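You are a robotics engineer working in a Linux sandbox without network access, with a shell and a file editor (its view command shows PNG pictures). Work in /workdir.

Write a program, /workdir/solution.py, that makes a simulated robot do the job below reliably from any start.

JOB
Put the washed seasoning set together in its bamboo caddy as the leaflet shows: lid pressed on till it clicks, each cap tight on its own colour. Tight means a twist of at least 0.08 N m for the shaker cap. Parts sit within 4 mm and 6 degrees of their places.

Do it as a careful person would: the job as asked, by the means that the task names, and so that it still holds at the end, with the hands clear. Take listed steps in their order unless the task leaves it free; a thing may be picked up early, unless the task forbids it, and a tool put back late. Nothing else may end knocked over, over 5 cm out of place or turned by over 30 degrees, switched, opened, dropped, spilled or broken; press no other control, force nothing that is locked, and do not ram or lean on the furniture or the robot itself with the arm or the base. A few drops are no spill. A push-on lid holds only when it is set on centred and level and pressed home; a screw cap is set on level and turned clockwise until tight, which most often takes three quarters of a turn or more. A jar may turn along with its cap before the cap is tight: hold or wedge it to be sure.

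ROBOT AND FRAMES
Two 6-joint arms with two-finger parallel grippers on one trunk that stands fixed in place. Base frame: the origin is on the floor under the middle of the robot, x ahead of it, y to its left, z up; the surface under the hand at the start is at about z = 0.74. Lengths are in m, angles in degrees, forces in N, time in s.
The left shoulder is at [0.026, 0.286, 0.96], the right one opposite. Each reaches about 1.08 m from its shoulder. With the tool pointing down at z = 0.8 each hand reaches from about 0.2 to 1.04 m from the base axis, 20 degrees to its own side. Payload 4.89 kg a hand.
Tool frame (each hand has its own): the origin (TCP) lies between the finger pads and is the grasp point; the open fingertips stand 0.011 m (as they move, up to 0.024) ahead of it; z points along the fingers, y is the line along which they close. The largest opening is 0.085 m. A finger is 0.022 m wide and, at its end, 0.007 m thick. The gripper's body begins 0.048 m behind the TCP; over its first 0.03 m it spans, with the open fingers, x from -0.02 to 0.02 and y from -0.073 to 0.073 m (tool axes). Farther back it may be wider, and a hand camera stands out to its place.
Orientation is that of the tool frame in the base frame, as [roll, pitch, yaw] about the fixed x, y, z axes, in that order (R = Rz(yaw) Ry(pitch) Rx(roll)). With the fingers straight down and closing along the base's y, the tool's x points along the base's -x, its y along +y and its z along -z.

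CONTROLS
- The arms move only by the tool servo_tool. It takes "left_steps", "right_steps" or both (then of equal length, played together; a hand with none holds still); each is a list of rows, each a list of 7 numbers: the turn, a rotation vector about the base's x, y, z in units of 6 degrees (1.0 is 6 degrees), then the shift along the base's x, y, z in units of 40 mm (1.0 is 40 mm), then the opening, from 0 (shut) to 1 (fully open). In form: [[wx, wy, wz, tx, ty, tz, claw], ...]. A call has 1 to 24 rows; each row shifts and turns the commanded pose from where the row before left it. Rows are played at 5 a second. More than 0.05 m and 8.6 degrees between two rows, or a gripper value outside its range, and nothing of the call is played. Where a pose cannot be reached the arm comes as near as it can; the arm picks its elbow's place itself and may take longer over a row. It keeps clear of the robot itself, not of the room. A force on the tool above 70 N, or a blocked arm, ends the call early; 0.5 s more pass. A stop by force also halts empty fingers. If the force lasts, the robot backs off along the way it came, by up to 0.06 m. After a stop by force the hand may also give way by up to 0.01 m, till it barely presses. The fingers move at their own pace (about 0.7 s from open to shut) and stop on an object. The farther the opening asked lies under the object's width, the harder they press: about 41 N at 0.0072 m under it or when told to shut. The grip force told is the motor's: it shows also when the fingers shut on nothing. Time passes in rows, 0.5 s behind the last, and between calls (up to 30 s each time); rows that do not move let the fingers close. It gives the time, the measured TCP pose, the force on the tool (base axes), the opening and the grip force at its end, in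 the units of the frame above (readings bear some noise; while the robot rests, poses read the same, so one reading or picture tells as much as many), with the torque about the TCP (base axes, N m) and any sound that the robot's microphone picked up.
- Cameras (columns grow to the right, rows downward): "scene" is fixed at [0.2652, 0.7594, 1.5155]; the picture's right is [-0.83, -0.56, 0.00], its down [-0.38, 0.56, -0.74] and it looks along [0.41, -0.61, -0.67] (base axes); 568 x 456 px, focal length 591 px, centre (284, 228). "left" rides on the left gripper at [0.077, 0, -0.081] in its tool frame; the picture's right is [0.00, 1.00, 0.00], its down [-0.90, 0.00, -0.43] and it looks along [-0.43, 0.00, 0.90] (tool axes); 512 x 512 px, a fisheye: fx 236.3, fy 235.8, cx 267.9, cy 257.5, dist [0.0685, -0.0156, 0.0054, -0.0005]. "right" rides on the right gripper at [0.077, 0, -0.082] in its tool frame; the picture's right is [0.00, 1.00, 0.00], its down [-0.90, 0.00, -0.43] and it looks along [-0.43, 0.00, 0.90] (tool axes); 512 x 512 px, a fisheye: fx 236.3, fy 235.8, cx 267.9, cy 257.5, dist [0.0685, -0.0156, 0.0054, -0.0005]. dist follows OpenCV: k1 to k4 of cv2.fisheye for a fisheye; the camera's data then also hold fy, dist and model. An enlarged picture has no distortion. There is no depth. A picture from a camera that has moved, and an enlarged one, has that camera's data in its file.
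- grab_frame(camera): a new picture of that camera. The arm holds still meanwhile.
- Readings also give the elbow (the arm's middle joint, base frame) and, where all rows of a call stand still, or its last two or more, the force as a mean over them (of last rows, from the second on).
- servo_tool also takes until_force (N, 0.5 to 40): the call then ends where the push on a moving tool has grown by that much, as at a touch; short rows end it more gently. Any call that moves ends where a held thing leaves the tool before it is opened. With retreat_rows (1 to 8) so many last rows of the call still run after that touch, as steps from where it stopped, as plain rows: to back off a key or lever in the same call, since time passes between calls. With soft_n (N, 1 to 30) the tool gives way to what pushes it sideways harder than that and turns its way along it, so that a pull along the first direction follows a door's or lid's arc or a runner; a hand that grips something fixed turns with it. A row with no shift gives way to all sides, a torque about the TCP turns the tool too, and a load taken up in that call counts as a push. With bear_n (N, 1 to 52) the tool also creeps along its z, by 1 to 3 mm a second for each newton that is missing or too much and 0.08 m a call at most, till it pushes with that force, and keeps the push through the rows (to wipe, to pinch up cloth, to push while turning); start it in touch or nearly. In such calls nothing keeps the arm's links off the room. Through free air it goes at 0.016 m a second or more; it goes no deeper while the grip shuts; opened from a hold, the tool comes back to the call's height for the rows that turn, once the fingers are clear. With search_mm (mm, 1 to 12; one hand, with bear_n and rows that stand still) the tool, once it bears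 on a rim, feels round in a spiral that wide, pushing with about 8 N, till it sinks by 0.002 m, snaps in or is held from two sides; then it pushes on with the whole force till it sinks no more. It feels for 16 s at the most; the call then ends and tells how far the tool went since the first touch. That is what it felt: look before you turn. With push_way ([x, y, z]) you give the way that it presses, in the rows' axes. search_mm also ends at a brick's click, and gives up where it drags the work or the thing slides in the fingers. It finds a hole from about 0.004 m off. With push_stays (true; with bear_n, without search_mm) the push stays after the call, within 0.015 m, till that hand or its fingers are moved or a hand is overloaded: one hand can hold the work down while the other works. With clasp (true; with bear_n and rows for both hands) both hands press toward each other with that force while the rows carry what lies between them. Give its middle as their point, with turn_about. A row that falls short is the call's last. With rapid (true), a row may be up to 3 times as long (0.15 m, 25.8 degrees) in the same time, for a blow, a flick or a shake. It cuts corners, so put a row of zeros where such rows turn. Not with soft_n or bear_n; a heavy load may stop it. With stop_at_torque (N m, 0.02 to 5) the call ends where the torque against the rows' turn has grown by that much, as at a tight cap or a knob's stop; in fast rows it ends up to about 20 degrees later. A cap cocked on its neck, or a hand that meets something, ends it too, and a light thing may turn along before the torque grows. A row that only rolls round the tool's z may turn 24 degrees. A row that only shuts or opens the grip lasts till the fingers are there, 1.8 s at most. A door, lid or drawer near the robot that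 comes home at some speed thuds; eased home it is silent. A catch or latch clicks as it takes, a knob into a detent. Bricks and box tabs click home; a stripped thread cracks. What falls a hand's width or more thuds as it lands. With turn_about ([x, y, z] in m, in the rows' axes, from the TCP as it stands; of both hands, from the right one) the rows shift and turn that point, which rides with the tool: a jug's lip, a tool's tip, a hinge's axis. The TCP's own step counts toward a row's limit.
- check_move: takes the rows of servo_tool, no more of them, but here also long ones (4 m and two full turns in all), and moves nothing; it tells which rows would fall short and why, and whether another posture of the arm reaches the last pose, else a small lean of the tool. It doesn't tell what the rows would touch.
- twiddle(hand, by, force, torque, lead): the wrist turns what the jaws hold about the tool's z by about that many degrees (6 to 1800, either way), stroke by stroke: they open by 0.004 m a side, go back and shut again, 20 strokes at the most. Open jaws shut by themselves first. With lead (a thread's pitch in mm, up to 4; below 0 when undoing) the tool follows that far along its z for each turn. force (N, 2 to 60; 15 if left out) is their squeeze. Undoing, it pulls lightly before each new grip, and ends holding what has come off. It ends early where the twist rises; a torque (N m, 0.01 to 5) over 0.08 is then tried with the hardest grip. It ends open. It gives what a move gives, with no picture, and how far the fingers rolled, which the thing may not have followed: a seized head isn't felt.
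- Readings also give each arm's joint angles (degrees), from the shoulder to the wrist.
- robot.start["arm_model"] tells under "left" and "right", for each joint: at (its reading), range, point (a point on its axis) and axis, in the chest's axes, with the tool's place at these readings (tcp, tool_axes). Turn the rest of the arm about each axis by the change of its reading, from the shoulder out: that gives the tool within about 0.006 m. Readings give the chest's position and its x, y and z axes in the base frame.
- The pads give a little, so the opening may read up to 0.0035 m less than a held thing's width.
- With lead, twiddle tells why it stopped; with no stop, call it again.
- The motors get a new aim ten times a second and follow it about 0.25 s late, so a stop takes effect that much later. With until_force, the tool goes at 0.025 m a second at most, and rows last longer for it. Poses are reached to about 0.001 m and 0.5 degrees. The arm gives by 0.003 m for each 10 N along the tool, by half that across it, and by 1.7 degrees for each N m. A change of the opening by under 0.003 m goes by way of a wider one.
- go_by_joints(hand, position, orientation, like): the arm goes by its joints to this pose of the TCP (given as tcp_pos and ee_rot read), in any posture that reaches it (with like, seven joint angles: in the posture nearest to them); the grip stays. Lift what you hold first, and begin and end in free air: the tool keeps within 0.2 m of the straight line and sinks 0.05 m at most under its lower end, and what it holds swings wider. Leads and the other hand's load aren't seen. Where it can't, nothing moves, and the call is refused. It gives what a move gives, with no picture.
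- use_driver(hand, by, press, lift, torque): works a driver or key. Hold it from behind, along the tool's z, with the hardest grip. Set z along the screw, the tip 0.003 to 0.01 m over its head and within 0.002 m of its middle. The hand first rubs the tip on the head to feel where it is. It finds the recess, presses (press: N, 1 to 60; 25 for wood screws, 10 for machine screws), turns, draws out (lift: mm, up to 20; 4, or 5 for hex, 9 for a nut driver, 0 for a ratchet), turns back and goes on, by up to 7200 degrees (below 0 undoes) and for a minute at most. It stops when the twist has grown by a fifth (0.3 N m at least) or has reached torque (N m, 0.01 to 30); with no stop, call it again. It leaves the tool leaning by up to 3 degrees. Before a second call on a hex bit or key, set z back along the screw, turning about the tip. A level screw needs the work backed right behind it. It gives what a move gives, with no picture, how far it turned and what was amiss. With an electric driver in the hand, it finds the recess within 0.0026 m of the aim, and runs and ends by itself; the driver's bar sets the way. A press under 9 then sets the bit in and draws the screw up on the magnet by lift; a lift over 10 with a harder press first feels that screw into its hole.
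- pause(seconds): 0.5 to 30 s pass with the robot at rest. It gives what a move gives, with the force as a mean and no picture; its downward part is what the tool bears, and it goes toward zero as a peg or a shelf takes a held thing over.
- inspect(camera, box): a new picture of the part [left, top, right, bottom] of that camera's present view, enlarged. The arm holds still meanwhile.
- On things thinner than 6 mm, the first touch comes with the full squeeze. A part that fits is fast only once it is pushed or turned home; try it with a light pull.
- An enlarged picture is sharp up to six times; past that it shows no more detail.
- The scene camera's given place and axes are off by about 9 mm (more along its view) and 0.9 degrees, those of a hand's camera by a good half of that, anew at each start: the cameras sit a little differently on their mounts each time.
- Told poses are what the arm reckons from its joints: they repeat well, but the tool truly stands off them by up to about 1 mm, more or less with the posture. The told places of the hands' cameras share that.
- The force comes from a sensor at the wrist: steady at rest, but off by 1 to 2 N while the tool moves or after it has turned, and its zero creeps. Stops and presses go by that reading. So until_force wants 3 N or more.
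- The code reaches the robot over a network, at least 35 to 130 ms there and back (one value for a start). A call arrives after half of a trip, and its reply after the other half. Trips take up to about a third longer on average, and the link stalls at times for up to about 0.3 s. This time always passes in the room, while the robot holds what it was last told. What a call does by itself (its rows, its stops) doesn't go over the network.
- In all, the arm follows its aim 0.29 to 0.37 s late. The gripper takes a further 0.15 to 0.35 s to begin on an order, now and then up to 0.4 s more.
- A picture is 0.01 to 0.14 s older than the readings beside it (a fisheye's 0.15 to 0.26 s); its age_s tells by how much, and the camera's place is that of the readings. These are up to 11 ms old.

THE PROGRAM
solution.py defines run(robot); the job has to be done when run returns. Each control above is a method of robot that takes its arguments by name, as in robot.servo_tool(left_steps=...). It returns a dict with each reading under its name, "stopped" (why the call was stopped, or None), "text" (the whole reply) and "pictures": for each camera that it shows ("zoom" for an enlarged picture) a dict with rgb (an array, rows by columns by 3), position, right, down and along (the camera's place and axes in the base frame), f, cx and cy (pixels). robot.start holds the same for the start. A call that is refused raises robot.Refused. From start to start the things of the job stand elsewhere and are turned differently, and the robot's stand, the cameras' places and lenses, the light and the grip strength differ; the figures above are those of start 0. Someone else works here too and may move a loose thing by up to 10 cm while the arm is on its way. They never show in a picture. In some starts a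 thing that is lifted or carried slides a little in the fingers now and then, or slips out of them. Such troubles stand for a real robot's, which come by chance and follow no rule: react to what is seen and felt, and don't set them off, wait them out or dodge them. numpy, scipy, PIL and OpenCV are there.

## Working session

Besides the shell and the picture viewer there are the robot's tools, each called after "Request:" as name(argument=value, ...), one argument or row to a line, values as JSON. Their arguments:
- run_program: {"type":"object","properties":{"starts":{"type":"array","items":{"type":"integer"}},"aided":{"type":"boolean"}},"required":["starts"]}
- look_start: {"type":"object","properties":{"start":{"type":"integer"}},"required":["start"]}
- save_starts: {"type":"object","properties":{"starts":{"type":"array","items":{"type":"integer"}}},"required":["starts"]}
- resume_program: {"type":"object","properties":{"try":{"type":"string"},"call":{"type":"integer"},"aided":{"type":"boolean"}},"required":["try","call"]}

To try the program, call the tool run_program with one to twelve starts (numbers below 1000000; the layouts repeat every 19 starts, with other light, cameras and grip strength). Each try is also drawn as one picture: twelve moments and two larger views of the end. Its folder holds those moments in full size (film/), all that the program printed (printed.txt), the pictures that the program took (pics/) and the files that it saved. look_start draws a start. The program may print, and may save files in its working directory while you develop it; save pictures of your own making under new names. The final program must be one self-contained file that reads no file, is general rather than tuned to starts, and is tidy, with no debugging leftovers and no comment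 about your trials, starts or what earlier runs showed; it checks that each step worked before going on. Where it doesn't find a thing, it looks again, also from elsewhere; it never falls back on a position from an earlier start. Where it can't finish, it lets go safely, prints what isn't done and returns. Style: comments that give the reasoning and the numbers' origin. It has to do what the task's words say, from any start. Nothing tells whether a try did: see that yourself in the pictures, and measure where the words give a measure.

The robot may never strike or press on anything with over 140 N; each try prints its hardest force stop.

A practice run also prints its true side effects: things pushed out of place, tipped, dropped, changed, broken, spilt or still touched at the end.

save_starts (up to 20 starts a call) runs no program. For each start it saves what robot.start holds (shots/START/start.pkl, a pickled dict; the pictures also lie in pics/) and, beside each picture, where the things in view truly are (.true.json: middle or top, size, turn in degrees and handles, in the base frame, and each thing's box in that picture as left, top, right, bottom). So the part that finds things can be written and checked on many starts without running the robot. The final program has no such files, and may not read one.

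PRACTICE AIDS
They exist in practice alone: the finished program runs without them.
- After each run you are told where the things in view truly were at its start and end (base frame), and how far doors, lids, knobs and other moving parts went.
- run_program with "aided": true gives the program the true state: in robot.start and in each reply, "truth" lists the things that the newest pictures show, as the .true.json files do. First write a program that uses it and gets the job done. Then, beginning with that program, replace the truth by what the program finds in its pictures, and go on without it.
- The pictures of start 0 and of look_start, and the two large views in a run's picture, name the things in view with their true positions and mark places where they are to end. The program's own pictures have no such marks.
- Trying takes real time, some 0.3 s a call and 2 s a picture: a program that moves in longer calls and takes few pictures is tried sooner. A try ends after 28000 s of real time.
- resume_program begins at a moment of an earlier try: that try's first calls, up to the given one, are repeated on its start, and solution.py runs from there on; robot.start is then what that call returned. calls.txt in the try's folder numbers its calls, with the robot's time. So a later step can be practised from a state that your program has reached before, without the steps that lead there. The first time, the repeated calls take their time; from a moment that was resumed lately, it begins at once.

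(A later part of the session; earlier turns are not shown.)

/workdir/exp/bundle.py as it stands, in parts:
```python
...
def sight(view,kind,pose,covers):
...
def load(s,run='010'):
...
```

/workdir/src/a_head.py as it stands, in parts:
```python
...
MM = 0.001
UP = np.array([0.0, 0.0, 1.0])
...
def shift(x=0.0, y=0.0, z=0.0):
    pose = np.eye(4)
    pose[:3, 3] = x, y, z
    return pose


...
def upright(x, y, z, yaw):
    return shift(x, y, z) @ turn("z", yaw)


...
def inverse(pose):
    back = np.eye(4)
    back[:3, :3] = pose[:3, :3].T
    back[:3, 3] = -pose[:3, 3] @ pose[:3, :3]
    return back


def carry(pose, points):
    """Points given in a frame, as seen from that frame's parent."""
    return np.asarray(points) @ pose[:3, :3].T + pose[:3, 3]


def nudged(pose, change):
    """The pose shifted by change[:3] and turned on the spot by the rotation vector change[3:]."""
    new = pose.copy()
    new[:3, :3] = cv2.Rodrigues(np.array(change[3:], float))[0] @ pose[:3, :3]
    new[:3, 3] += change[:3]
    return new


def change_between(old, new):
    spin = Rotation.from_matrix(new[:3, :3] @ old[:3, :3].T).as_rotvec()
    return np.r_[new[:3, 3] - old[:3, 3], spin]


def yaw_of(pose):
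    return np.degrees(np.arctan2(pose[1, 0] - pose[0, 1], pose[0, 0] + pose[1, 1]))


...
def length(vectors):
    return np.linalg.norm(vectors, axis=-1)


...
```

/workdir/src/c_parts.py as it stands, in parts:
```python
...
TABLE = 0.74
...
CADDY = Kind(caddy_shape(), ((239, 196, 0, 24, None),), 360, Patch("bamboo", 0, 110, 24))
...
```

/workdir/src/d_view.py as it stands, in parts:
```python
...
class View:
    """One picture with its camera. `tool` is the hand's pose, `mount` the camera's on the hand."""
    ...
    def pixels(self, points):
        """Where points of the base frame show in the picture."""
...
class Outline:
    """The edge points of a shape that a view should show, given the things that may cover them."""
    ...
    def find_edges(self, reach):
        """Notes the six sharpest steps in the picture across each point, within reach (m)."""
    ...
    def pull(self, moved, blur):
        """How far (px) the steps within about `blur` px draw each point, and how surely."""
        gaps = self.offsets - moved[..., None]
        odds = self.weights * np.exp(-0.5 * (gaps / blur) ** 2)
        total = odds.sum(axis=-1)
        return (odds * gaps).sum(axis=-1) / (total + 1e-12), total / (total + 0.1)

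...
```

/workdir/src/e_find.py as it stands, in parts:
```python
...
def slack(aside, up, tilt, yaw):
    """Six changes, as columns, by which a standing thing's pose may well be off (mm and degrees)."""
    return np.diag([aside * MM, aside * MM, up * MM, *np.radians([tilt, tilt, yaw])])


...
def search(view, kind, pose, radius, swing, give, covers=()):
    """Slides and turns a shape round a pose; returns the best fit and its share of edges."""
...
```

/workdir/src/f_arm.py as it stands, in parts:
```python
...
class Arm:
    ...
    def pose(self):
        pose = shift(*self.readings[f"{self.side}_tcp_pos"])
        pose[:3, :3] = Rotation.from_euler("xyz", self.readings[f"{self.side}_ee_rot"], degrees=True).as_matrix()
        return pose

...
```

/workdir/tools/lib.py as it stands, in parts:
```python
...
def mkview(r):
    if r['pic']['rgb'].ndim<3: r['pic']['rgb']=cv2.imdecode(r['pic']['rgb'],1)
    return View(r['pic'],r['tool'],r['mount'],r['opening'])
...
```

Request:
run_program(
  starts=[38,39,53,55],
)

```text
start 38: the program ran to its end; ended at 200 s after 115 calls; force stops 0; side effects: none; picture: runs/011_start38/film.png
truly, at the start (base frame, m): clear tub middle [0.802, 0.28, 0.776], turned 180.0 degrees; dipper well middle [0.622, -0.039, 0.763], turned 126.0 degrees; corner cup middle [0.564, -0.121, 0.765], turned 146.0 degrees; corner cup middle [0.642, -0.469, 0.765], turned -57.0 degrees; corner cup middle [0.73, -0.144, 0.765], turned 11.0 degrees; corner cup middle [0.951, -0.285, 0.765], turned -19.0 degrees; little dipper middle [0.611, 0.061, 0.77], turned 145.0 degrees; seal frame middle [0.627, 0.257, 0.745], turned -92.0 degrees; chilli shaker middle [0.632, -0.359, 0.78], turned 163.0 degrees; cumin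 shaker middle [0.761, -0.319, 0.78], turned 66.0 degrees; peppercorn shaker middle [0.684, -0.23, 0.78], turned -66.0 degrees; tub lid middle [0.719, 0.482, 0.756], turned -5.0 degrees; shaker cap middle [0.586, -0.21, 0.748], turned 61.0 degrees; shaker cap middle [0.603, 0.119, 0.748], turned 46.0 degrees; shaker cap middle [0.825, -0.202, 0.748], turned 31.0 degrees; bamboo caddy middle [0.79, 0.047, 0.752], turned -90.0 degrees
truly, at the end (base frame, m): clear tub middle [0.802, 0.28, 0.776], turned 180.0 degrees; dipper well middle [0.622, -0.039, 0.763], turned 126.0 degrees; corner cup middle [0.564, -0.121, 0.765], turned 146.0 degrees; corner cup middle [0.642, -0.469, 0.765], turned -57.0 degrees; corner cup middle [0.73, -0.144, 0.765], turned 11.0 degrees; corner cup middle [0.951, -0.285, 0.765], turned -19.0 degrees; little dipper middle [0.611, 0.061, 0.77], turned 145.0 degrees; seal frame middle [0.627, 0.257, 0.745], turned -92.0 degrees; chilli shaker middle [0.632, -0.359, 0.78], turned 163.0 degrees; cumin shaker middle [0.761, -0.319, 0.78], turned 66.0 degrees; peppercorn shaker middle [0.684, -0.23, 0.78], turned -66.0 degrees; tub lid middle [0.719, 0.482, 0.756], turned -5.0 degrees; shaker cap middle [0.586, -0.21, 0.748], turned 61.0 degrees; shaker cap middle [0.603, 0.119, 0.748], turned 46.0 degrees; shaker cap middle [0.825, -0.202, 0.748], turned 31.0 degrees; bamboo caddy middle [0.79, 0.047, 0.752], turned -90.0 degrees

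start 39: the program ran to its end; ended at 198 s after 115 calls; force stops 0; side effects: none; picture: runs/011_start39/film.png
truly, at the start (base frame, m): clear tub middle [0.921, 0.353, 0.776], turned -94.0 degrees; dipper well middle [0.584, 0.167, 0.763], turned -106.0 degrees; corner cup middle [0.925, -0.094, 0.765], turned -70.0 degrees; corner cup middle [1.048, -0.206, 0.765], turned 155.0 degrees; corner cup middle [0.659, -0.27, 0.765], turned 137.0 degrees; corner cup middle [0.801, -0.179, 0.765], turned -109.0 degrees; little dipper middle [0.731, -0.069, 0.77], turned -88.0 degrees; seal frame middle [0.723, 0.334, 0.745], turned 83.0 degrees; chilli shaker middle [0.719, -0.411, 0.78], turned -102.0 degrees; cumin shaker middle [0.866, -0.304, 0.78], turned 119.0 degrees; peppercorn shaker middle [0.871, -0.397, 0.78], turned 109.0 degrees; tub lid middle [0.721, 0.521, 0.756], turned -77.0 degrees; shaker cap middle [0.636, -0.064, 0.748], turned 18.0 degrees; shaker cap middle [0.881, -0.221, 0.748], turned 5.0 degrees; shaker cap middle [0.67, 0.134, 0.748], turned -172.0 degrees; bamboo caddy middle [0.84, 0.097, 0.752], turned -90.0 degrees
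truly, at the end (base frame, m): clear tub middle [0.921, 0.353, 0.776], turned -94.0 degrees; dipper well middle [0.584, 0.167, 0.763], turned -106.0 degrees; corner cup middle [0.925, -0.094, 0.765], turned -70.0 degrees; corner cup middle [1.048, -0.206, 0.765], turned 155.0 degrees; corner cup middle [0.659, -0.27, 0.765], turned 137.0 degrees; corner cup middle [0.801, -0.179, 0.765], turned -109.0 degrees; little dipper middle [0.731, -0.069, 0.77], turned -88.0 degrees; seal frame middle [0.723, 0.334, 0.745], turned 83.0 degrees; chilli shaker middle [0.719, -0.411, 0.78], turned -102.0 degrees; cumin shaker middle [0.866, -0.304, 0.78], turned 119.0 degrees; tub lid middle [0.721, 0.521, 0.756], turned -77.0 degrees; shaker cap middle [0.636, -0.064, 0.748], turned 18.0 degrees; shaker cap middle [0.881, -0.221, 0.748], turned 5.0 degrees; shaker cap middle [0.67, 0.134, 0.748], turned -172.0 degrees; bamboo caddy middle [0.84, 0.097, 0.752], turned -90.0 degrees; seasoning set leaflet middle [1.128, 0.107, 0.873], turned -87.0 degrees

start 53: the program ran to its end; ended at 204 s after 115 calls; force stops 0; side effects: none; picture: runs/011_start53/film.png
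truly, at the start (base frame, m): clear tub middle [0.915, 0.333, 0.776], turned -14.0 degrees; dipper well middle [0.725, 0.164, 0.763], turned -163.0 degrees; corner cup middle [0.804, -0.202, 0.765], turned -176.0 degrees; corner cup middle [0.734, 0.025, 0.765], turned -23.0 degrees; corner cup middle [0.733, -0.105, 0.765], turned 73.0 degrees; corner cup middle [0.765, -0.418, 0.765], turned 156.0 degrees; little dipper middle [1.043, -0.051, 0.77], turned -61.0 degrees; seal frame middle [0.72, 0.314, 0.745], turned -97.0 degrees; chilli shaker middle [1.003, -0.308, 0.78], turned -12.0 degrees; cumin shaker middle [0.919, -0.223, 0.78], turned 21.0 degrees; peppercorn shaker middle [0.675, -0.294, 0.78], turned 132.0 degrees; tub lid middle [0.796, 0.556, 0.756], turned 26.0 degrees; shaker cap middle [0.898, -0.069, 0.748], turned 118.0 degrees; shaker cap middle [0.717, -0.215, 0.748], turned -14.0 degrees; shaker cap middle [0.788, -0.301, 0.748], turned 43.0 degrees
truly, at the end (base frame, m): clear tub middle [0.915, 0.333, 0.776], turned -14.0 degrees; dipper well middle [0.725, 0.164, 0.763], turned -163.0 degrees; corner cup middle [0.804, -0.202, 0.765], turned -176.0 degrees; corner cup middle [0.734, 0.025, 0.765], turned -23.0 degrees; corner cup middle [0.733, -0.105, 0.765], turned 73.0 degrees; corner cup middle [0.765, -0.418, 0.765], turned 156.0 degrees; little dipper middle [1.043, -0.051, 0.77], turned -61.0 degrees; seal frame middle [0.72, 0.314, 0.745], turned -97.0 degrees; chilli shaker middle [1.003, -0.308, 0.78], turned -12.0 degrees; cumin shaker middle [0.919, -0.223, 0.78], turned 21.0 degrees; peppercorn shaker middle [0.675, -0.294, 0.78], turned 132.0 degrees; tub lid middle [0.796, 0.556, 0.756], turned 26.0 degrees; shaker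 cap middle [0.898, -0.069, 0.748], turned 118.0 degrees; shaker cap middle [0.717, -0.215, 0.748], turned -14.0 degrees; shaker cap middle [0.788, -0.301, 0.748], turned 43.0 degrees; bamboo caddy middle [0.89, 0.097, 0.752], turned -90.0 degrees

start 55: the program ran to its end; ended at 201 s after 115 calls; force stops 0; side effects: none; picture: runs/011_start55/film.png
truly, at the start (base frame, m): clear tub middle [0.805, 0.296, 0.776], turned 79.0 degrees; dipper well middle [0.615, 0.124, 0.763], turned 105.0 degrees; corner cup middle [0.631, -0.022, 0.765], turned -83.0 degrees; corner cup middle [0.833, -0.348, 0.765], turned 116.0 degrees; corner cup middle [0.622, -0.117, 0.765], turned -165.0 degrees; corner cup middle [0.561, -0.284, 0.765], turned 17.0 degrees; little dipper middle [0.932, 0.125, 0.77], turned 165.0 degrees; seal frame middle [0.619, 0.293, 0.745], turned -79.0 degrees; chilli shaker middle [0.716, -0.403, 0.78], turned -68.0 degrees; cumin shaker middle [0.742, -0.224, 0.78], turned -122.0 degrees; peppercorn shaker middle [0.839, -0.229, 0.78], turned -89.0 degrees; tub lid middle [0.772, 0.493, 0.756], turned -146.0 degrees; shaker cap middle [0.721, -0.327, 0.748], turned -109.0 degrees; shaker cap middle [0.633, 0.055, 0.748], turned -84.0 degrees; shaker cap middle [0.537, -0.121, 0.748], turned -128.0 degrees; bamboo caddy middle [0.79, 0.047, 0.752], turned -90.0 degrees
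truly, at the end (base frame, m): clear tub middle [0.805, 0.296, 0.776], turned 79.0 degrees; dipper well middle [0.615, 0.124, 0.763], turned 105.0 degrees; corner cup middle [0.631, -0.022, 0.765], turned -83.0 degrees; corner cup middle [0.833, -0.348, 0.765], turned 116.0 degrees; corner cup middle [0.622, -0.117, 0.765], turned -165.0 degrees; little dipper middle [0.932, 0.125, 0.77], turned 165.0 degrees; seal frame middle [0.619, 0.293, 0.745], turned -79.0 degrees; chilli shaker middle [0.716, -0.403, 0.78], turned -68.0 degrees; cumin shaker middle [0.742, -0.224, 0.78], turned -122.0 degrees; peppercorn shaker middle [0.839, -0.229, 0.78], turned -89.0 degrees; tub lid middle [0.772, 0.493, 0.756], turned -146.0 degrees; shaker cap middle [0.721, -0.327, 0.748], turned -109.0 degrees; shaker cap middle [0.633, 0.055, 0.748], turned -84.0 degrees; shaker cap middle [0.537, -0.121, 0.748], turned -128.0 degrees; bamboo caddy middle [0.79, 0.047, 0.752], turned -90.0 degrees; seasoning set leaflet middle [1.081, 0.043, 0.873], turned -87.0 degrees
```

```bash
cd /workdir; grep -e roll -e lean runs/011_start53/log.txt | cut -c1-170 | awk 'NR<=8 || NR>=17'
```

```text
[9 17s]    roll -135 goal->pose [-0.1  0.4  0.4  0.   0.1  0.1] pose->view [-1.3 -0.6 -0.3 -0.  -0.2  0. ]
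[12 22s]    roll -45 goal->pose [-0.2  0.5  0.3 -0.2 -0.1  0. ] pose->view [-0.4 -0.5 -0.   0.1 -0.   0. ]
[15 28s]    roll 45 goal->pose [-0.2  0.4  0.6  0.1 -0.2 -0.2] pose->view [-0.3  0.3 -0.2 -0.   0.  -0. ]
[18 33s]    roll 135 goal->pose [-0.1  0.4  0.3  0.1  0.2 -0.2] pose->view [-1.   0.4 -0.2 -0.1 -0.1 -0. ]
[21 37s]    roll 135 goal->pose [ 0.2  0.1  0.   0.1 -0.   0.2] pose->view [-1.1  0.3  0.1 -0.2 -0.1 -0. ]
[24 42s]    roll 45 goal->pose [ 0.1  0.  -0.2 -0.  -0.1  0.1] pose->view [-0.3  0.3 -0.1 -0.1  0.  -0. ]
[27 48s]    roll -45 goal->pose [ 0.4  0.1  0.  -0.3  0.1  0.2] pose->view [-0.4 -0.6  0.   0.1 -0.1  0. ]
[30 53s]    roll -135 goal->pose [-0.1  0.2  0.1  0.  -0.   0.2] pose->view [-1.2 -0.5 -0.   0.  -0.2 -0. ]
[60 110s]    roll 135 goal->pose [ 0.   0.2  0.2 -0.  -0.  -0. ] pose->view [ 1.6 -0.7 -0.2 -0.1 -0.1  0. ]
[63 115s]    roll 45 goal->pose [ 0.1  0.4  0.2 -0.1 -0.1 -0. ] pose->view [ 0.1 -1.  -0.  -0.  -0.   0. ]
[66 121s]    roll -45 goal->pose [ 0.   0.7  0.  -0.3  0.1  0.3] pose->view [ 0.   0.4  0.   0.  -0.1  0. ]
[69 126s]    roll -135 goal->pose [-0.4  0.6 -0.3 -0.1  0.  -0.1] pose->view [ 1.4  0.7 -0.2 -0.  -0.1  0.1]
[72 130s]    roll -135 goal->pose [-0.4  0.7  0.  -0.1  0.   0.3] pose->view [ 1.7  1.  -0.3 -0.  -0.1 -0. ]
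[75 136s]    roll -45 goal->pose [-0.8  0.3  0.1 -0.  -0.1  0. ] pose->view [ 0.   0.5 -0.3  0.  -0.1  0.1]
[78 141s]    roll 45 goal->pose [-0.2  0.   0.3 -0.  -0.3 -0.1] pose->view [ 0.  -1.1 -0.2 -0.  -0.  -0. ]
[81 147s]    roll 135 goal->pose [-0.3  0.3  0.2 -0.  -0.1 -0.1] pose->view [ 1.7 -0.9 -0.3 -0.1 -0.1 -0. ]
[84 151s]    roll 135 goal->pose [ 0.   0.5 -0.3  0.  -0.2 -0.2] pose->view [ 1.6 -1.1 -0.4 -0.1 -0.1  0. ]
[87 156s]    roll 45 goal->pose [-0.2  0.   0.3 -0.  -0.   0.1] pose->view [-0.1 -1.1  0.1 -0.  -0.   0. ]
[90 162s]    roll -45 goal->pose [-0.2  0.2  0.6 -0.1 -0.1  0.1] pose->view [ 0.1  0.3 -0.3  0.  -0.   0.1]
[93 167s]    roll -135 goal->pose [-0.3  0.   0.3  0.1 -0.   0. ] pose->view [ 1.6  0.5 -0.5 -0.  -0.1  0. ]
[96 171s]    roll -135 goal->pose [-0.8  0.4  0.   0.1 -0.2  0.1] pose->view [ 1.6  0.3 -0.4  0.  -0.1  0.1]
[99 177s]    roll -45 goal->pose [-0.3  0.6  0.2  0.   0.  -0.1] pose->view [ 0.3  0.7  0.1  0.1 -0.   0.1]
[102 182s]    roll 45 goal->pose [-0.2  0.7  0.4  0.1  0.2 -0.2] pose->view [ 0.3 -1.  -0.2 -0.  -0.   0. ]
[105 188s]    roll 135 goal->pose [-0.1  0.6  0.   0.  -0.  -0.3] pose->view [ 1.7 -1.  -0.5 -0.  -0.1  0.1]
[108 192s]    lean [ 0.98480775 -0.          0.17364818] goal->pose [-0.6  0.3 -0.1 -0.  -0.2 -0.1] pose->view [ 2.1 -0.4 -0.  -0.  -0.1  0. ]
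[111 195s]    lean [ 1. -0. -0.] goal->pose [-27.1 -13.7  -0.1  -0.   -0.1  -0.1] pose->view [ 1.9 -0.3 -0.2 -0.1 -0.1  0. ]
[115 204s]    lean [-0.98480775  0.         -0.17364818] goal->pose [-0.7 -0.2  0.2 -0.1  0.1  0.2] pose->view [-0.3  0.3 -0.3  0.1 -0.   0.1]
```

```bash
cd /workdir && export OMP_NUM_THREADS=1 OPENBLAS_NUM_THREADS=1; cat > exp/cal11.py <<'EOF'
exec(open('/workdir/exp/bundle.py').read())
import re
K=np.array([1e3]*3+[57.3]*3)
def load11(s):
    R=pickle.load(open(f'/workdir/runs/011_start{s}/views.pkl','rb'))
    pv=[np.array(re.search(r'pose->view \[(.*)\]',l).group(1).split(),float)/K for l in open(f'/workdir/runs/011_start{s}/log.txt') if ' roll ' in l]
    out=[]
    for k,r in enumerate([r for r in R if r['tag']=='cal']):
        v=mkview(r); p,H,sh=sight(v,CADDY,r['pose'],[])
        out.append(dict(side=k//16,station=k%16//4,tool=v.tool,read=nudged(v.tool,-pv[k]),seen=inverse(v.pose)@p,H=H,share=sh,told=r['mount'],p=p,view=v))
    return out
def solve(S,key='tool',noise=(0.1,0.1,0.03,0.03),st=0.5):
    told=S[0]['told']; st_=sorted({x['station'] for x in S}); first=S[0]['p']; first=upright(*first[:2,3],TABLE,yaw_of(first))
    Ws=[np.linalg.cholesky(np.linalg.inv(np.linalg.inv(x['H']+np.linalg.inv(slack(30,30,10,30))**2)+slack(*noise)**2)).T for x in S]
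    def miss(v):
        m=nudged(told,v[:6]); c=nudged(first,np.r_[v[6:8],0,0,0,v[8]]); o=v[9:].reshape(-1,3)
        return np.array([change_between(shift(*o[st_.index(x['station'])])@c,x[key]@m@x['seen']) for x in S])
    def f(v): return np.r_[np.concatenate([W@m for W,m in zip(Ws,miss(v))]),v[:6]/np.diag(slack(5,8,0.6,0.6)),v[9:]/(st*MM)]
    r=least_squares(f,np.zeros(9+3*len(st_)),x_scale='jac')
    sd=np.sqrt(np.diag(np.linalg.inv(r.jac.T@r.jac)))[:6]
    return r.x[:6]*K,sd*K,miss(r.x)*K,r.x[9:].reshape(-1,3)*1e3
if sys.argv[0].endswith('cal11.py'):
  np.set_printoptions(precision=2)
  for s in (38,39,53,55):
    A=load11(s)
    for side in (0,1):
        S=[x for x in A if x['side']==side]
        m,sd,ms,o=solve(S); print(s,side,'all ',m,'rms',ms.std(0),'mean',ms.mean(0)[3:5],'off',o.round(1).tolist(),'minshare %.2f'%min(x['share'] for x in S))
        m2,sd2,ms,o=solve(S,'read'); print('     read',m2-m,'rms',ms.std(0))
        for sts in ((0,2),(0,3),(0,1)):
            m2,sd2,ms,o=solve([x for x in S if x['station'] in sts]); print('   ',sts,m2-m,sd2 if s==55 else '')
EOF
python3 exp/cal11.py
```

```text
38 0 all  [  4.07   1.47 -11.12  -0.32   0.03  -0.14] rms [0.24 0.16 0.38 0.13 0.12 0.03] mean [ 0.2  -0.06] off [[0.1, -0.3, 0.1], [-0.0, 0.0, 0.3], [-0.1, 0.4, -0.0], [0.1, -0.1, -0.4]] minshare 0.84
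     read [-0.04 -0.91  0.1   0.09 -0.06  0.01] rms [0.21 0.26 0.3  0.13 0.13 0.04]
    (0, 2) [-0.21  0.39  0.08  0.01  0.02  0.21] 
    (0, 3) [-0.08  0.02 -0.29 -0.01  0.02  0.04] 
    (0, 1) [-0.39  0.24  0.17  0.01  0.07  0.11] 
38 1 all  [ 7.26  2.04 -8.16  0.23 -0.07  0.21] rms [0.25 0.2  0.43 0.13 0.15 0.05] mean [ 0.21 -0.1 ] off [[0.1, -0.1, -0.2], [-0.1, -0.0, 0.0], [-0.1, 0.2, -0.1], [0.0, -0.0, 0.2]] minshare 0.80
     read [ 0.49  1.01 -0.19  0.22 -0.05 -0.02] rms [0.33 0.29 0.42 0.12 0.16 0.07]
    (0, 2) [-0.16  0.18 -0.14  0.01  0.01  0.05] 
    (0, 3) [-0.19  0.12  0.01  0.    0.03  0.02] 
    (0, 1) [-0.33 -0.24 -0.23  0.03  0.07 -0.25] 
39 0 all  [ 1.11  1.85 -7.19  0.18 -0.28  0.02] rms [0.24 0.24 0.33 0.15 0.14 0.03] mean [ 0.1  -0.02] off [[0.0, 0.1, -0.1], [-0.1, 0.1, 0.1], [-0.2, -0.1, -0.1], [0.2, -0.2, 0.0]] minshare 0.80
     read [-0.26 -0.8  -0.34 -0.05  0.03  0.06] rms [0.3  0.27 0.32 0.16 0.15 0.05]
    (0, 2) [-0.1   0.   -0.06  0.01  0.   -0.14] 
    (0, 3) [-0.14  0.15 -0.1   0.02  0.03 -0.02] 
    (0, 1) [-0.26  0.31 -0.04  0.08  0.05 -0.06] 
39 1 all  [-2.7   6.51  2.24 -0.18  0.22 -0.05] rms [0.21 0.19 0.35 0.12 0.12 0.04] mean [0.22 0.02] off [[0.0, -0.0, -0.0], [-0.0, -0.0, 0.1], [-0.1, 0.0, -0.0], [0.1, 0.1, -0.0]] minshare 0.82
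     read [-0.43  0.91 -0.02  0.02  0.02 -0.08] rms [0.31 0.18 0.34 0.12 0.12 0.05]
    (0, 2) [-0.21  0.09 -0.08  0.01  0.03  0.02] 
    (0, 3) [ 0.04  0.03  0.04 -0.   -0.03 -0.  ] 
    (0, 1) [-0.29 -0.06 -0.06 -0.01  0.06 -0.03] 
53 0 all  [-0.85  0.9  -5.58 -0.38 -0.16  0.44] rms [0.24 0.24 0.35 0.15 0.13 0.03] mean [ 0.07 -0.17] off [[-0.3, 0.2, -0.2], [-0.2, -0.1, -0.0], [0.3, -0.0, 0.0], [0.1, -0.1, 0.1]] minshare 0.85
     read [-0.62 -0.17 -0.25 -0.08  0.09  0.  ] rms [0.27 0.28 0.36 0.15 0.14 0.03]
    (0, 2) [-0.13  0.01 -0.08  0.03  0.01 -0.16] 
    (0, 3) [-0.07  0.05 -0.03 -0.02  0.01  0.01] 
    (0, 1) [-0.26 -0.16 -0.22  0.1   0.05 -0.47] 
53 1 all  [  2.75  -2.81 -10.99   0.07   0.36   0.61] rms [0.21 0.24 0.27 0.1  0.12 0.04] mean [ 0.13 -0.14] off [[-0.2, -0.2, -0.2], [0.1, -0.1, -0.1], [0.3, 0.0, 0.0], [-0.1, 0.2, 0.2]] minshare 0.85
     read [ 1.1   0.25  0.   -0.05  0.02  0.01] rms [0.17 0.27 0.29 0.09 0.12 0.06]
    (0, 2) [ 0.02 -0.14 -0.05  0.   -0.01 -0.17] 
    (0, 3) [-0.06  0.22 -0.02  0.05  0.03 -0.03] 
    (0, 1) [-0.01 -0.44 -0.14  0.03 -0.01 -0.44] 
55 0 all  [ 5.68 -3.72 -3.41 -0.04 -0.1   0.33] rms [0.29 0.22 0.39 0.12 0.12 0.02] mean [ 0.13 -0.08] off [[-0.0, -0.0, -0.1], [-0.0, -0.0, 0.1], [0.0, 0.1, -0.1], [0.0, 0.0, 0.0]] minshare 0.80
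     read [ 0.38 -0.45  0.01  0.06  0.07 -0.08] rms [0.26 0.31 0.39 0.13 0.12 0.05]
    (0, 2) [-0.29 -0.07 -0.07  0.02  0.02 -0.18] [0.34 0.83 0.47 0.05 0.05 0.54]
    (0, 3) [-0.21  0.05 -0.16  0.    0.05 -0.  ] [0.33 0.44 0.46 0.06 0.06 0.19]
    (0, 1) [-0.61  0.02 -0.21  0.08  0.12 -0.26] [0.48 0.98 0.47 0.1  0.1  0.59]
55 1 all  [  3.62  -0.04 -11.29   0.01   0.5   -0.38] rms [0.24 0.23 0.36 0.12 0.13 0.04] mean [ 0.16 -0.08] off [[-0.0, 0.1, -0.0], [-0.0, 0.1, 0.0], [-0.0, -0.2, -0.1], [0.1, 0.0, 0.0]] minshare 0.85
     read [-0.98 -0.15 -0.18  0.02  0.05 -0.  ] rms [0.27 0.25 0.35 0.14 0.14 0.06]
    (0, 2) [-0.14  0.26 -0.    0.01  0.01  0.08] [0.34 0.66 0.47 0.05 0.05 0.41]
    (0, 3) [-0.06  0.18  0.01  0.02  0.01  0.01] [0.34 0.44 0.45 0.06 0.06 0.19]
    (0, 1) [-0.2   0.8  -0.03  0.04  0.04  0.4 ] [0.49 0.96 0.46 0.1  0.09 0.59]
```

```bash
cd /workdir && export OMP_NUM_THREADS=1 OPENBLAS_NUM_THREADS=1; cat > exp/caddyfit.py <<'EOF'
exec(open('/workdir/exp/cal11.py').read())
np.set_printoptions(precision=2)
rows=collections.defaultdict(list)
for s in (38,39,53,55):
    A=load11(s)
    for side in (0,1):
        S=[x for x in A if x['side']==side]
        m,sd,ms,o=solve(S); M=nudged(S[0]['told'],m/K)
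        for x,e in zip(S,ms):
            v=x['view']; v=View(v.lens,v.tool,M,v.opening); p=nudged(v.pose@x['seen'],-e/K)
            ol=Outline(v,CADDY.shape,p); ol.find_edges(1.2*MM)
            g,su=ol.pull(np.zeros(len(ol.points)),max(0.5*MM*ol.scale,0.8))
            P=ol.points/MM
            for pt,gi,si,px,n in zip(P,g,su,ol.pixels,ol.normals):
                k=np.argmin(length(CADDY.shape.points/MM-pt)); t=CADDY.shape.tangents[k]
                if abs(t[2])>0.5: continue
                ax=0 if abs(t[1])>0.5 else 1
                W=carry(p,pt*MM); d=np.eye(3)[ax]@p[:3,:3].T
                sl=(v.pixels(W+d*MM)-px)@n; sz=(v.pixels(W+UP*MM)-px)@n
                rows[(ax,round(pt[ax],1),round(pt[2],1))].append((gi/sl,sz/sl,si,ol.scale))
for k in sorted(rows):
    a=np.array(rows[k]); ok=a[:,2]>0.5; b=a[ok]
    out=[]
    for lo,hi in ((-2,-0.5),(-0.5,-0.15),(-0.15,0.15),(0.15,0.5),(0.5,2)):
        q=b[(b[:,1]>lo)&(b[:,1]<=hi)]
        out.append('%5.2f(%.2f)'%(np.median(q[:,0]),q[:,0].std()) if len(q)>30 else '     -     ')
    print('xy'[k[0]],'%7.1f z%5.1f'%k[1:],'found %.2f'%ok.mean(),*out)
EOF
python3 exp/caddyfit.py
```

```text
x  -119.4 z  0.0 found 0.75      -           -           -       0.46(0.33)      -     
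x  -119.4 z 23.8 found 1.00 -0.28(0.34) -0.11(0.18) -0.10(0.13)  0.16(0.13)      -     
x  -108.0 z  8.0 found 0.82 -0.53(0.57) -0.01(0.37) -0.10(0.55)      -           -     
x  -108.0 z 23.8 found 0.98  0.27(0.29)  0.17(0.24)  0.24(0.39)  0.18(0.22)      -     
x    35.0 z  8.0 found 0.82      -           -       0.30(0.26) -0.89(0.36) -0.49(0.51)
x    35.0 z 23.8 found 0.99  0.22(0.20)  0.07(0.24) -0.01(0.27) -0.11(0.17) -0.27(0.19)
x    63.3 z  8.0 found 0.73      -       0.27(0.39) -0.25(0.45)      -           -     
x    63.3 z 23.8 found 0.98  0.38(0.16)  0.38(0.24)  0.37(0.22)  0.27(0.18)  0.24(0.20)
x   107.6 z  8.0 found 0.64      -           -       0.87(0.70) -0.83(0.46) -0.25(0.41)
x   107.6 z 23.8 found 0.99      -       0.03(0.14)  0.04(0.21)  0.09(0.21)  0.01(0.24)
x   119.4 z  0.0 found 0.95      -      -0.48(0.20)  0.03(0.25)      -           -     
x   119.4 z 23.8 found 0.99      -       0.24(0.36)  0.09(0.17)  0.02(0.14) -0.01(0.20)
y   -97.9 z  0.0 found 0.96      -           -       0.29(0.40)  0.56(0.18)      -     
y   -97.9 z 23.8 found 0.99  0.15(0.20)  0.05(0.17) -0.10(0.36) -0.07(0.15)      -     
y   -86.2 z  8.0 found 0.71  1.47(0.50) -0.27(0.40) -0.22(0.44)      -           -     
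y   -86.2 z 23.8 found 0.99 -0.13(0.28) -0.22(0.24)  0.11(0.21) -0.00(0.14)      -     
y   -71.5 z  8.0 found 0.69  1.38(0.81) -0.43(0.45) -0.11(0.48)      -           -     
y   -71.5 z 23.8 found 0.99 -0.11(0.29) -0.25(0.21)  0.10(0.27) -0.11(0.19) -0.16(0.08)
y   -41.8 z  8.0 found 0.67      -           -       0.13(0.62)  0.03(0.42)  0.29(0.16)
y   -41.8 z 23.8 found 0.99  0.24(0.22)  0.07(0.21) -0.08(0.25) -0.21(0.22) -0.29(0.14)
y   -22.2 z  8.0 found 0.63      -      -0.29(0.37) -0.43(0.38)      -           -     
y   -22.2 z 23.8 found 0.99  0.11(0.15) -0.03(0.22)  0.20(0.21)  0.12(0.19)  0.03(0.15)
y    22.2 z  8.0 found 0.78      -           -       0.31(0.38)  0.07(0.24)  0.55(0.25)
y    22.2 z 23.8 found 0.99      -      -0.06(0.16) -0.12(0.21) -0.30(0.27) -0.46(0.22)
y    41.8 z  8.0 found 0.42      -           -      -0.09(0.64)      -           -     
y    41.8 z 23.8 found 0.99      -           -       0.18(0.22)  0.11(0.18) -0.00(0.20)
y    71.5 z  8.0 found 0.77      -           -       0.60(0.43)  0.21(0.30)  0.61(0.38)
y    71.5 z 23.8 found 1.00      -           -      -0.17(0.19) -0.24(0.22) -0.44(0.30)
y    86.2 z  8.0 found 0.76      -           -       0.56(0.42)  0.16(0.29)  0.58(0.41)
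y    86.2 z 23.8 found 0.97      -           -      -0.17(0.19) -0.26(0.22) -0.48(0.34)
y    97.9 z 23.8 found 1.00      -           -       0.15(0.13)  0.03(0.18) -0.08(0.22)
```

```bash
cd /workdir && awk '/PLAN green cap/{p=1} p' runs/010_start38/log.txt | grep -v -e hues -e " wide " | cut -c1-170 | head -70; tail -5 runs/010_start38/printed.txt; grep -B3 -A6 "corner cup is not where" runs/010_start38/log.txt | cut -c1-150;  grep -A4 "tub is not where" runs/010_start53/log.txt | cut -c1-150
```

```text
[467 763s] PLAN green cap right 0 37 True 7
[471 772s]   v139 meas green cap 1.00  [1.8 0.3 0.3 0.  0.  0.6]
[474 776s] grip 36.9 27.2 [0.3 0.  0. ]
[478 783s]   v140 held green cap 0.92  [-0.9 -0.2  0.1 -0.1 -0.  -0. ]
[479 783s]   v141 meas green shaker 0.97  [ 3.2 -3.5 -0.  -0.   0.1 -0. ]
[481 786s] down True [ 0.5  0.4  4.4  0.   0.  -0.3] [0.3 0.2 1.3]
[482 791s] screw 165 [-0.0001  0.0014 -0.001 ] [-9.7 -5.4  3.4] -0.08
[483 794s] screw 217 [ 0.0011 -0.     -0.0012] [-11.4  -2.6   2. ] -0.14
[489 813s] screw 382 [-0.0018 -0.0003 -0.0027] [-5.9 -1.9  3.5] -0.03
[490 818s] screw 524 [ 0.0009  0.0006 -0.0031] [-9.7 -2.2  3.8] -0.07
[496 834s]    ! servo_tool ['stopped in row 4 (right hand): the torque grew by the amount asked; the commanded pose is now the measured one']
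[496 834s] screw 541 [ 0.0013 -0.0012 -0.0037] [ 2.2  0.9 -0.5] 0.03
[497 836s]    ! servo_tool ['stopped in row 7 (right hand): the torque grew by the amount asked; the commanded pose is now the measured one']
[497 836s] screw 546 [ 0.0014 -0.0013 -0.0037] [ 0.   0.1 -0.1] 0.0
[498 837s] screw 543 [ 0.0014 -0.0013 -0.0037] [ 0.  -0.3 -0.4] -0.01
[502 841s]   v142 meas green cap 1.00  [-1.1 -0.5  0.6  0.1 -0.1  0.1]
[502 841s] PLAN yellow cap left 0 37 True 7
[509 862s]   v143 meas yellow cap 1.00  [ 1.   0.3  0.4  0.  -0.   0.5]
[512 866s] grip 36.9 27.3 [-0.6 -0.8 -0.3]
[516 873s]   v144 held yellow cap 0.92  [-0.6  2.  -0.3 -0.  -0.2  0. ]
[517 873s]   v145 meas yellow shaker 0.96  [ 0.7 -0.   0.   0.   0.1 -0.3]
[519 876s] down True [ 0.9 -0.3  4.7  0.2  0.1  0.3] [-1.3  0.3  0.4]
[520 882s] screw 165 [-0.0005 -0.0003 -0.0014] [-2.3 -9.   2.8] 0.03
[521 883s] screw 173 [-0.0001 -0.0003 -0.0014] [ -2.  -10.    2.3] 0.02
[527 900s]    ! servo_tool ['stopped in row 4 (left hand): the torque grew by the amount asked; the commanded pose is now the measured one']
[527 900s] screw 196 [ 0.0002  0.002  -0.0039] [-0.9  5.   7.1] 0.0
[528 901s]    ! servo_tool ['stopped in row 5 (left hand): the torque grew by the amount asked; the commanded pose is now the measured one']
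[528 901s] screw 200 [ 0.0001  0.002  -0.005 ] [ 0.4 -0.2 -1. ] 0.01
[529 902s] screw 196 [ 0.0002  0.002  -0.0051] [ 0.  -0.8 -1.2] 0.01
[533 907s]   v146 meas yellow cap 1.00  [0.7 1.4 3.4 0.  0.1 0.1]
[533 907s] TROUBLE the yellow cap doesn't sit right
[535 909s] PLAN yellow cap left 0 37 True 7
[539 922s]   v147 meas yellow cap 1.00  [0.9 1.1 0.  0.  0.  0.4]
[542 926s] grip 36.4 27.0 [-0.1  0.3  0.6]
[546 931s]   v148 held yellow cap 0.98  [-0.7  1.6 -0.  -0.  -0.1  0. ]
[547 931s]   v149 meas yellow shaker 0.67  [ 1.7  1.8 -0.  -0.  -0.  -6.7]
[547 931s] TROUBLE the yellow cap has to be lined up anew
[549 934s] PLAN yellow cap left 0 37 True 8
[552 939s]   v150 held yellow cap 0.95  [-0.   0.1 -0.1  0.2 -0.1  0. ]
[553 939s]   v151 meas yellow shaker 0.62  [ 1.2  1.1 -0.1 -0.  -0.   0.5]
[555 941s] down True [-0.6  0.6 19.6 -0.1 -0.2  0.2] [ 0.8  0.1 -0.2]
[555 941s] TROUBLE the yellow cap stopped 20 mm above its place
[557 944s] PLAN yellow cap left 0 37 True 8
[560 949s]   v152 held yellow cap 0.97  [-0.  -0.   0.1  0.2 -0.   0. ]
[561 949s]   v153 meas yellow shaker 0.67  [ 2.3 -0.7  0.  -0.  -0.  -5.6]
[563 952s] down True [ 0.7  0.1 19.5 -0.   0.1 -0.2] [-1.3  0.4  1.4]
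[563 952s] TROUBLE the yellow cap stopped 20 mm above its place
[565 955s] PLAN yellow cap left 0 37 True 8
[568 960s]   v154 held yellow cap 0.95  [-0.1 -0.   0.1  0.3 -0.1  0. ]
[569 960s]   v155 meas yellow shaker 0.61  [ -2.   -1.2  -0.   -0.   -0.  -14.9]
[569 960s] TROUBLE the yellow cap has to be lined up anew
[571 963s] PLAN yellow cap left 0 37 True 8
[574 970s]   v156 held yellow cap 1.00  [-0.   0.  -0.   0.2 -0.1  0. ]
[575 970s]   v157 meas yellow shaker 0.72  [  4.6   7.4   0.    0.   -0.  -14.2]
[575 970s] TROUBLE the yellow cap has to be lined up anew
[577 973s] PLAN yellow cap left 0 37 True 8
[580 978s]   v158 held yellow cap 1.00  [ 0.   0.  -0.1  0.2 -0.1 -0. ]
[581 978s]   v159 meas yellow shaker 0.70  [  7.3   7.6   0.1   0.    0.1 -14. ]
[581 978s] TROUBLE the yellow cap has to be lined up anew
[583 981s] PLAN yellow cap left 0 37 True 11
[586 985s]   v160 held yellow cap 0.98  [ 0.1 -0.1 -0.1  0.2 -0.   0. ]
[587 985s]   v161 meas yellow shaker 0.62  [ 7.8  7.3  0.   0.   0.  -7.2]
[587 985s] TROUBLE the yellow cap has to be lined up anew
[589 988s] PLAN yellow cap left 0 37 True 63
[592 993s]   v162 held yellow cap 1.00  [-0.  -0.   0.   0.2 -0.   0. ]
[593 993s]   v163 meas yellow shaker 0.76  [-0.9 -1.7  0.  -0.  -0.   0.1]
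[595 996s] down True [-0.2  0.5 19.2 -0.  -0.1 -0.1] [-0.2  0.2  0.5]
[595 996s] TROUBLE the yellow cap stopped 19 mm above its place
[597 999s] PLAN yellow cap left 0 37 True 49
[600 1001s]   v164 held yellow cap 1.00  [-0.  -0.  -0.   0.1 -0.   0. ]
Trouble: the yellow cap has to be lined up anew.
Trouble: the yellow cap stopped 19 mm above its place.
Trouble: the yellow cap stopped 19 mm above its place.
Trouble: the yellow cap has to be lined up anew.
Stopped, since ten tries at one step have failed. Not in place: yellow cap, red cap.
[146 242s]   v51 meas corner cup 0.93  [-0.2 -1.2  0.8  0.4 -0.   0.1]
[146 242s] PLAN corner cup left 0 3 True 1
[152 254s]   v52 meas corner cup 0.34  [ 15.9  -5.2   0.   -0.    0.  -14.7]
[152 254s] TROUBLE the corner cup is not where it was
[157 263s]   v53 wide caddy 0.00 F ([0.0, 0.0, 0.0], 0)
[158 263s]   v54 seek corner cup 0.91  ([0.64, -0.133, 0.741], 142)
[158 263s] PLAN corner cup left 0 3 True 1
[162 272s]   v55 meas corner cup 0.96  [ 0.7  0.3  0.2 -0.  -0.  -0.1]
[165 276s] grip 2.9 22.0 [-0.4 -0.2 -0.6]
[169 283s]   v56 held corner cup 0.64  [-1.  -0.1 -0.5  0.2 -0.3  0.1]
[71 134s] TROUBLE the tub is not where it was
[76 144s]   v32 wide caddy 0.00 F ([0.0, 0.0, 0.0], 0)
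[77 144s]   v33 seek tub 0.97  ([0.975, 0.39, 0.74], -16)
[77 144s] PLAN tub left 0 2.7 True 1
[81 151s]   v34 meas tub 0.87  [ 0.7  0.3  0.1 -0.   0.1  0. ]
```

View /workdir/runs/010_start38/film.png

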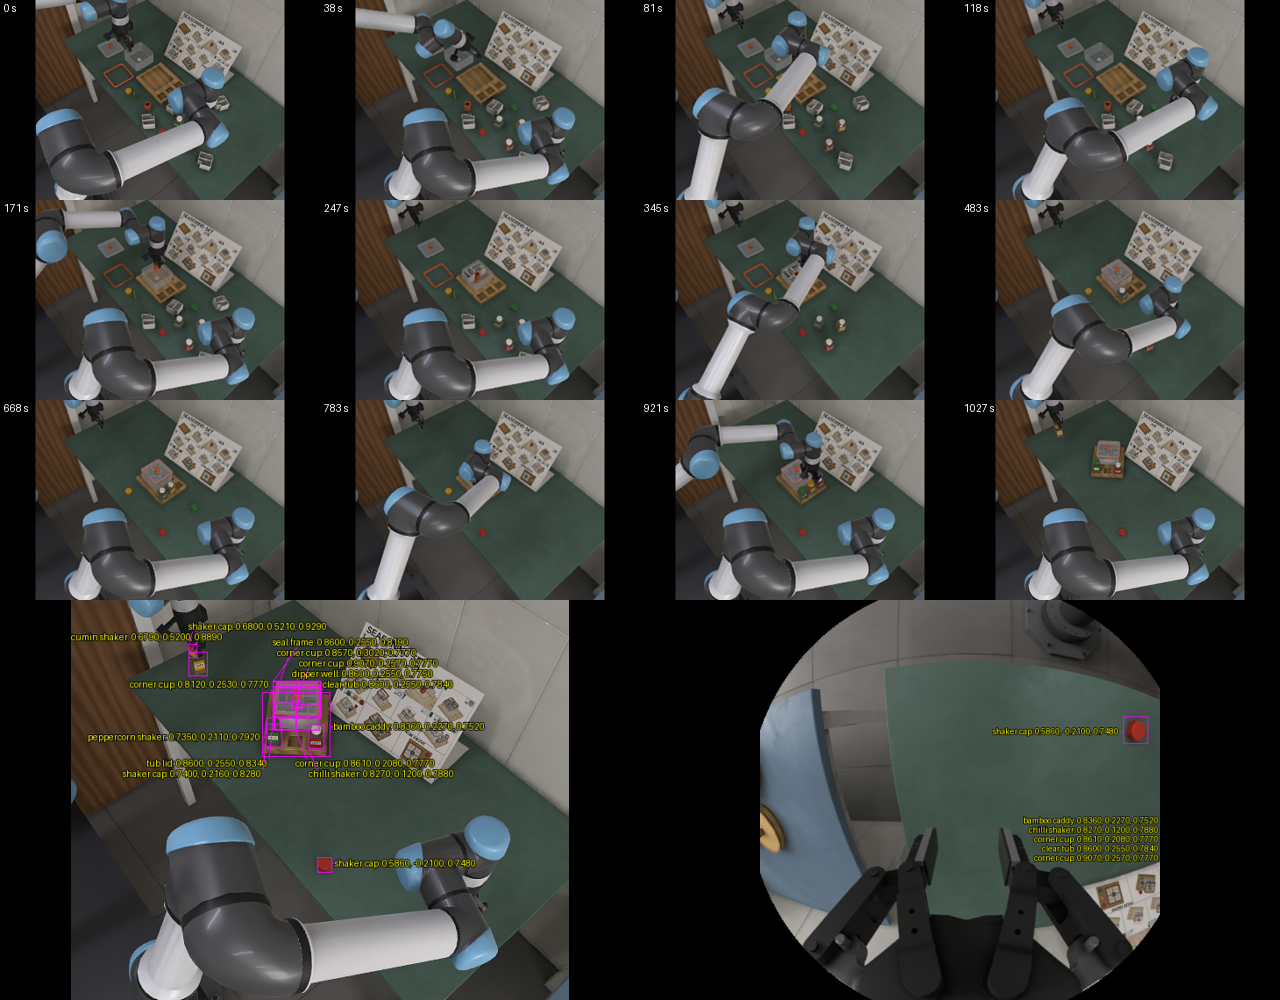

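```bash
cd /workdir && grep -B7 -A14 "held thing left" runs/010_start39/log.txt | cut -c1-170; grep -m3 -B3 "fingers met" runs/010_start39/log.txt | cut -c1-150; for s in 38 39 53 55; do echo $s; grep " held " runs/010_start$s/log.txt | python3 -c "
import sys,re
for l in sys.stdin:
    v=[float(x) for x in re.search(r'\[([-0-9. ]*)\]\s*$',l).group(1).split()]
    if abs(v[2])>2.5 or abs(v[4])>2: print('  ',l.strip()[:110])
"; done
```

```text
[77 140s]   v34 wide caddy 0.00 F ([0.0, 0.0, 0.0], 0)
[82 152s]   v35 wide caddy 0.00 F ([0.0, 0.0, 0.0], 0)
[83 152s]     hues 6.4058495
[83 152s]   v36 seek red shaker 0.80  ([0.717, -0.412, 0.739], -12)
[83 152s] PLAN tub left 0 2.7 True 0
[89 163s]   v37 meas tub 0.85  [ 0.6 -0.8 -0.   0.   0.1  0.2]
[92 168s] grip 2.8 22.5 [ 0.1  0.2 -0.2]
[94 172s]    ! servo_tool ['stopped in row 9 (left hand): the held thing left the tool; the commanded pose is now the measured one']
[94 172s] TROUBLE stopped in row 9 (left hand): the held thing left the tool; the commanded pose is now the measured one
[99 180s]   v38 wide caddy 0.00 F ([0.0, 0.0, 0.0], 0)
[100 180s]   v39 seek tub 0.99  ([0.919, 0.383, 0.74], 0)
[100 180s] PLAN tub left 0 2.7 True 0
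[104 188s]   v40 meas tub 0.79  [ 0.9 -0.7  0.1  0.   0.1  0.1]
[107 194s] grip 2.8 22.3 [-0.2  0.4 -0.1]
[111 201s]   v41 held tub 0.90  [-0.2  1.5  0.4 -0.3  0.2 -0.1]
[112 201s]   v42 meas caddy 0.86  [ 2.2  2.4  0.1 -0.   0.1  0.3]
[114 204s] down True [ 0.6  0.2 -0.  -0.  -0.   0.1] [-0.2 -0.4 -1.3]
[118 208s]   v43 meas tub 0.78  [0.3 0.2 0.2 0.  0.2 0.1]
[118 208s] PLAN dipper well left 0 29.5 True 0
[122 214s]   v44 meas dipper well 0.99  [ 0.9  0.6  0.5  0.   0.1 -0.2]
[125 219s] grip 29.499999999999996 26.8 [-0.3  0.   0.5]
[129 225s]   v45 held dipper well 0.94  [ 0.1  1.  -0.7 -0.1  0.1  0. ]
[130 225s]   v46 meas tub 0.90  [-0.1  0.4 -0.1 -0.   0.1 -0.1]
[159 272s]   v53 meas corner cup 0.84  [ 0.8 -0.2  0.5  0.3 -0.2  0. ]
[159 272s] PLAN corner cup left -10 2.3 True 28
[165 285s]   v54 meas corner cup 0.80  [ 0.3  0.1  0.2 -0.   0.  -0. ]
[167 288s] TROUBLE the fingers met something at the corner cup
[169 292s] PLAN corner cup left -10 2.3 True 28
[173 295s]   v55 meas corner cup 0.81  [ 0.1 -0.2  0.2 -0.   0.  -0. ]
[175 298s] TROUBLE the fingers met something at the corner cup
[177 301s] PLAN corner cup left -10 2.3 True 28
[181 304s]   v56 meas corner cup 0.81  [ 0.   0.1  0.2 -0.   0.   0. ]
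[183 307s] TROUBLE the fingers met something at the corner cup
38
   [139 231s]   v49 held corner cup 0.91  [ 0.6  0.1  5.2 -0.  -1.1  0.2]
   [171 283s]   v58 held corner cup 0.53  [10.  -0.1  4.5 -0.1 11.8 -0.2]
   [181 292s]   v62 held corner cup 0.63  [-1.9  1.   5.6 -0.5  1.3 -0.1]
   [191 302s]   v66 held corner cup 0.53  [ 8.2  0.   5.9 -0.2 10.1  0. ]
   [201 311s]   v70 held corner cup 0.63  [-2.1  1.   6.7 -0.7  1.6 -0.2]
   [340 538s]   v100 held yellow shaker 0.66  [ 0.6  0.1  2.7 -0.2 -0.7  0. ]
   [341 538s]   v101 held yellow shaker 0.79  [-0.1 -0.   5.   0.1 -0.3  0. ]
   [342 538s]   v102 held yellow shaker 0.80  [-0.1 -0.1  5.   0.1 -0.3  0. ]
   [375 593s]   v111 held red shaker 0.96  [ 0.2  0.1  5.4 -0.1  0.2  0. ]
   [390 621s]   v116 held red shaker 0.95  [ 0.1  0.1  5.8 -0.1  0.  -0. ]
   [460 754s]   v136 held red shaker 0.96  [ 0.4 -0.   3.3  0.  -0.1  0. ]
39
53
55
   [242 407s]   v76 held dipper 0.74  [ 0.7  0.6 -3.3 -0.8 -1.8 -0.1]
   [243 407s]   v77 held dipper 0.82  [ 1.2  0.6 -4.5 -0.8 -2.4 -0.1]Traceback (most recent call last):
  File "<string>", line 4, in <module>
    v=[float(x) for x in re.search(r'\[([-0-9. ]*)\]\s*$',l).group(1).split()]
                         ^^^^^^^^^^^^^^^^^^^^^^^^^^^^^^^^^^^^^^^^^
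AttributeError: 'NoneType' object has no attribute 'group'
```

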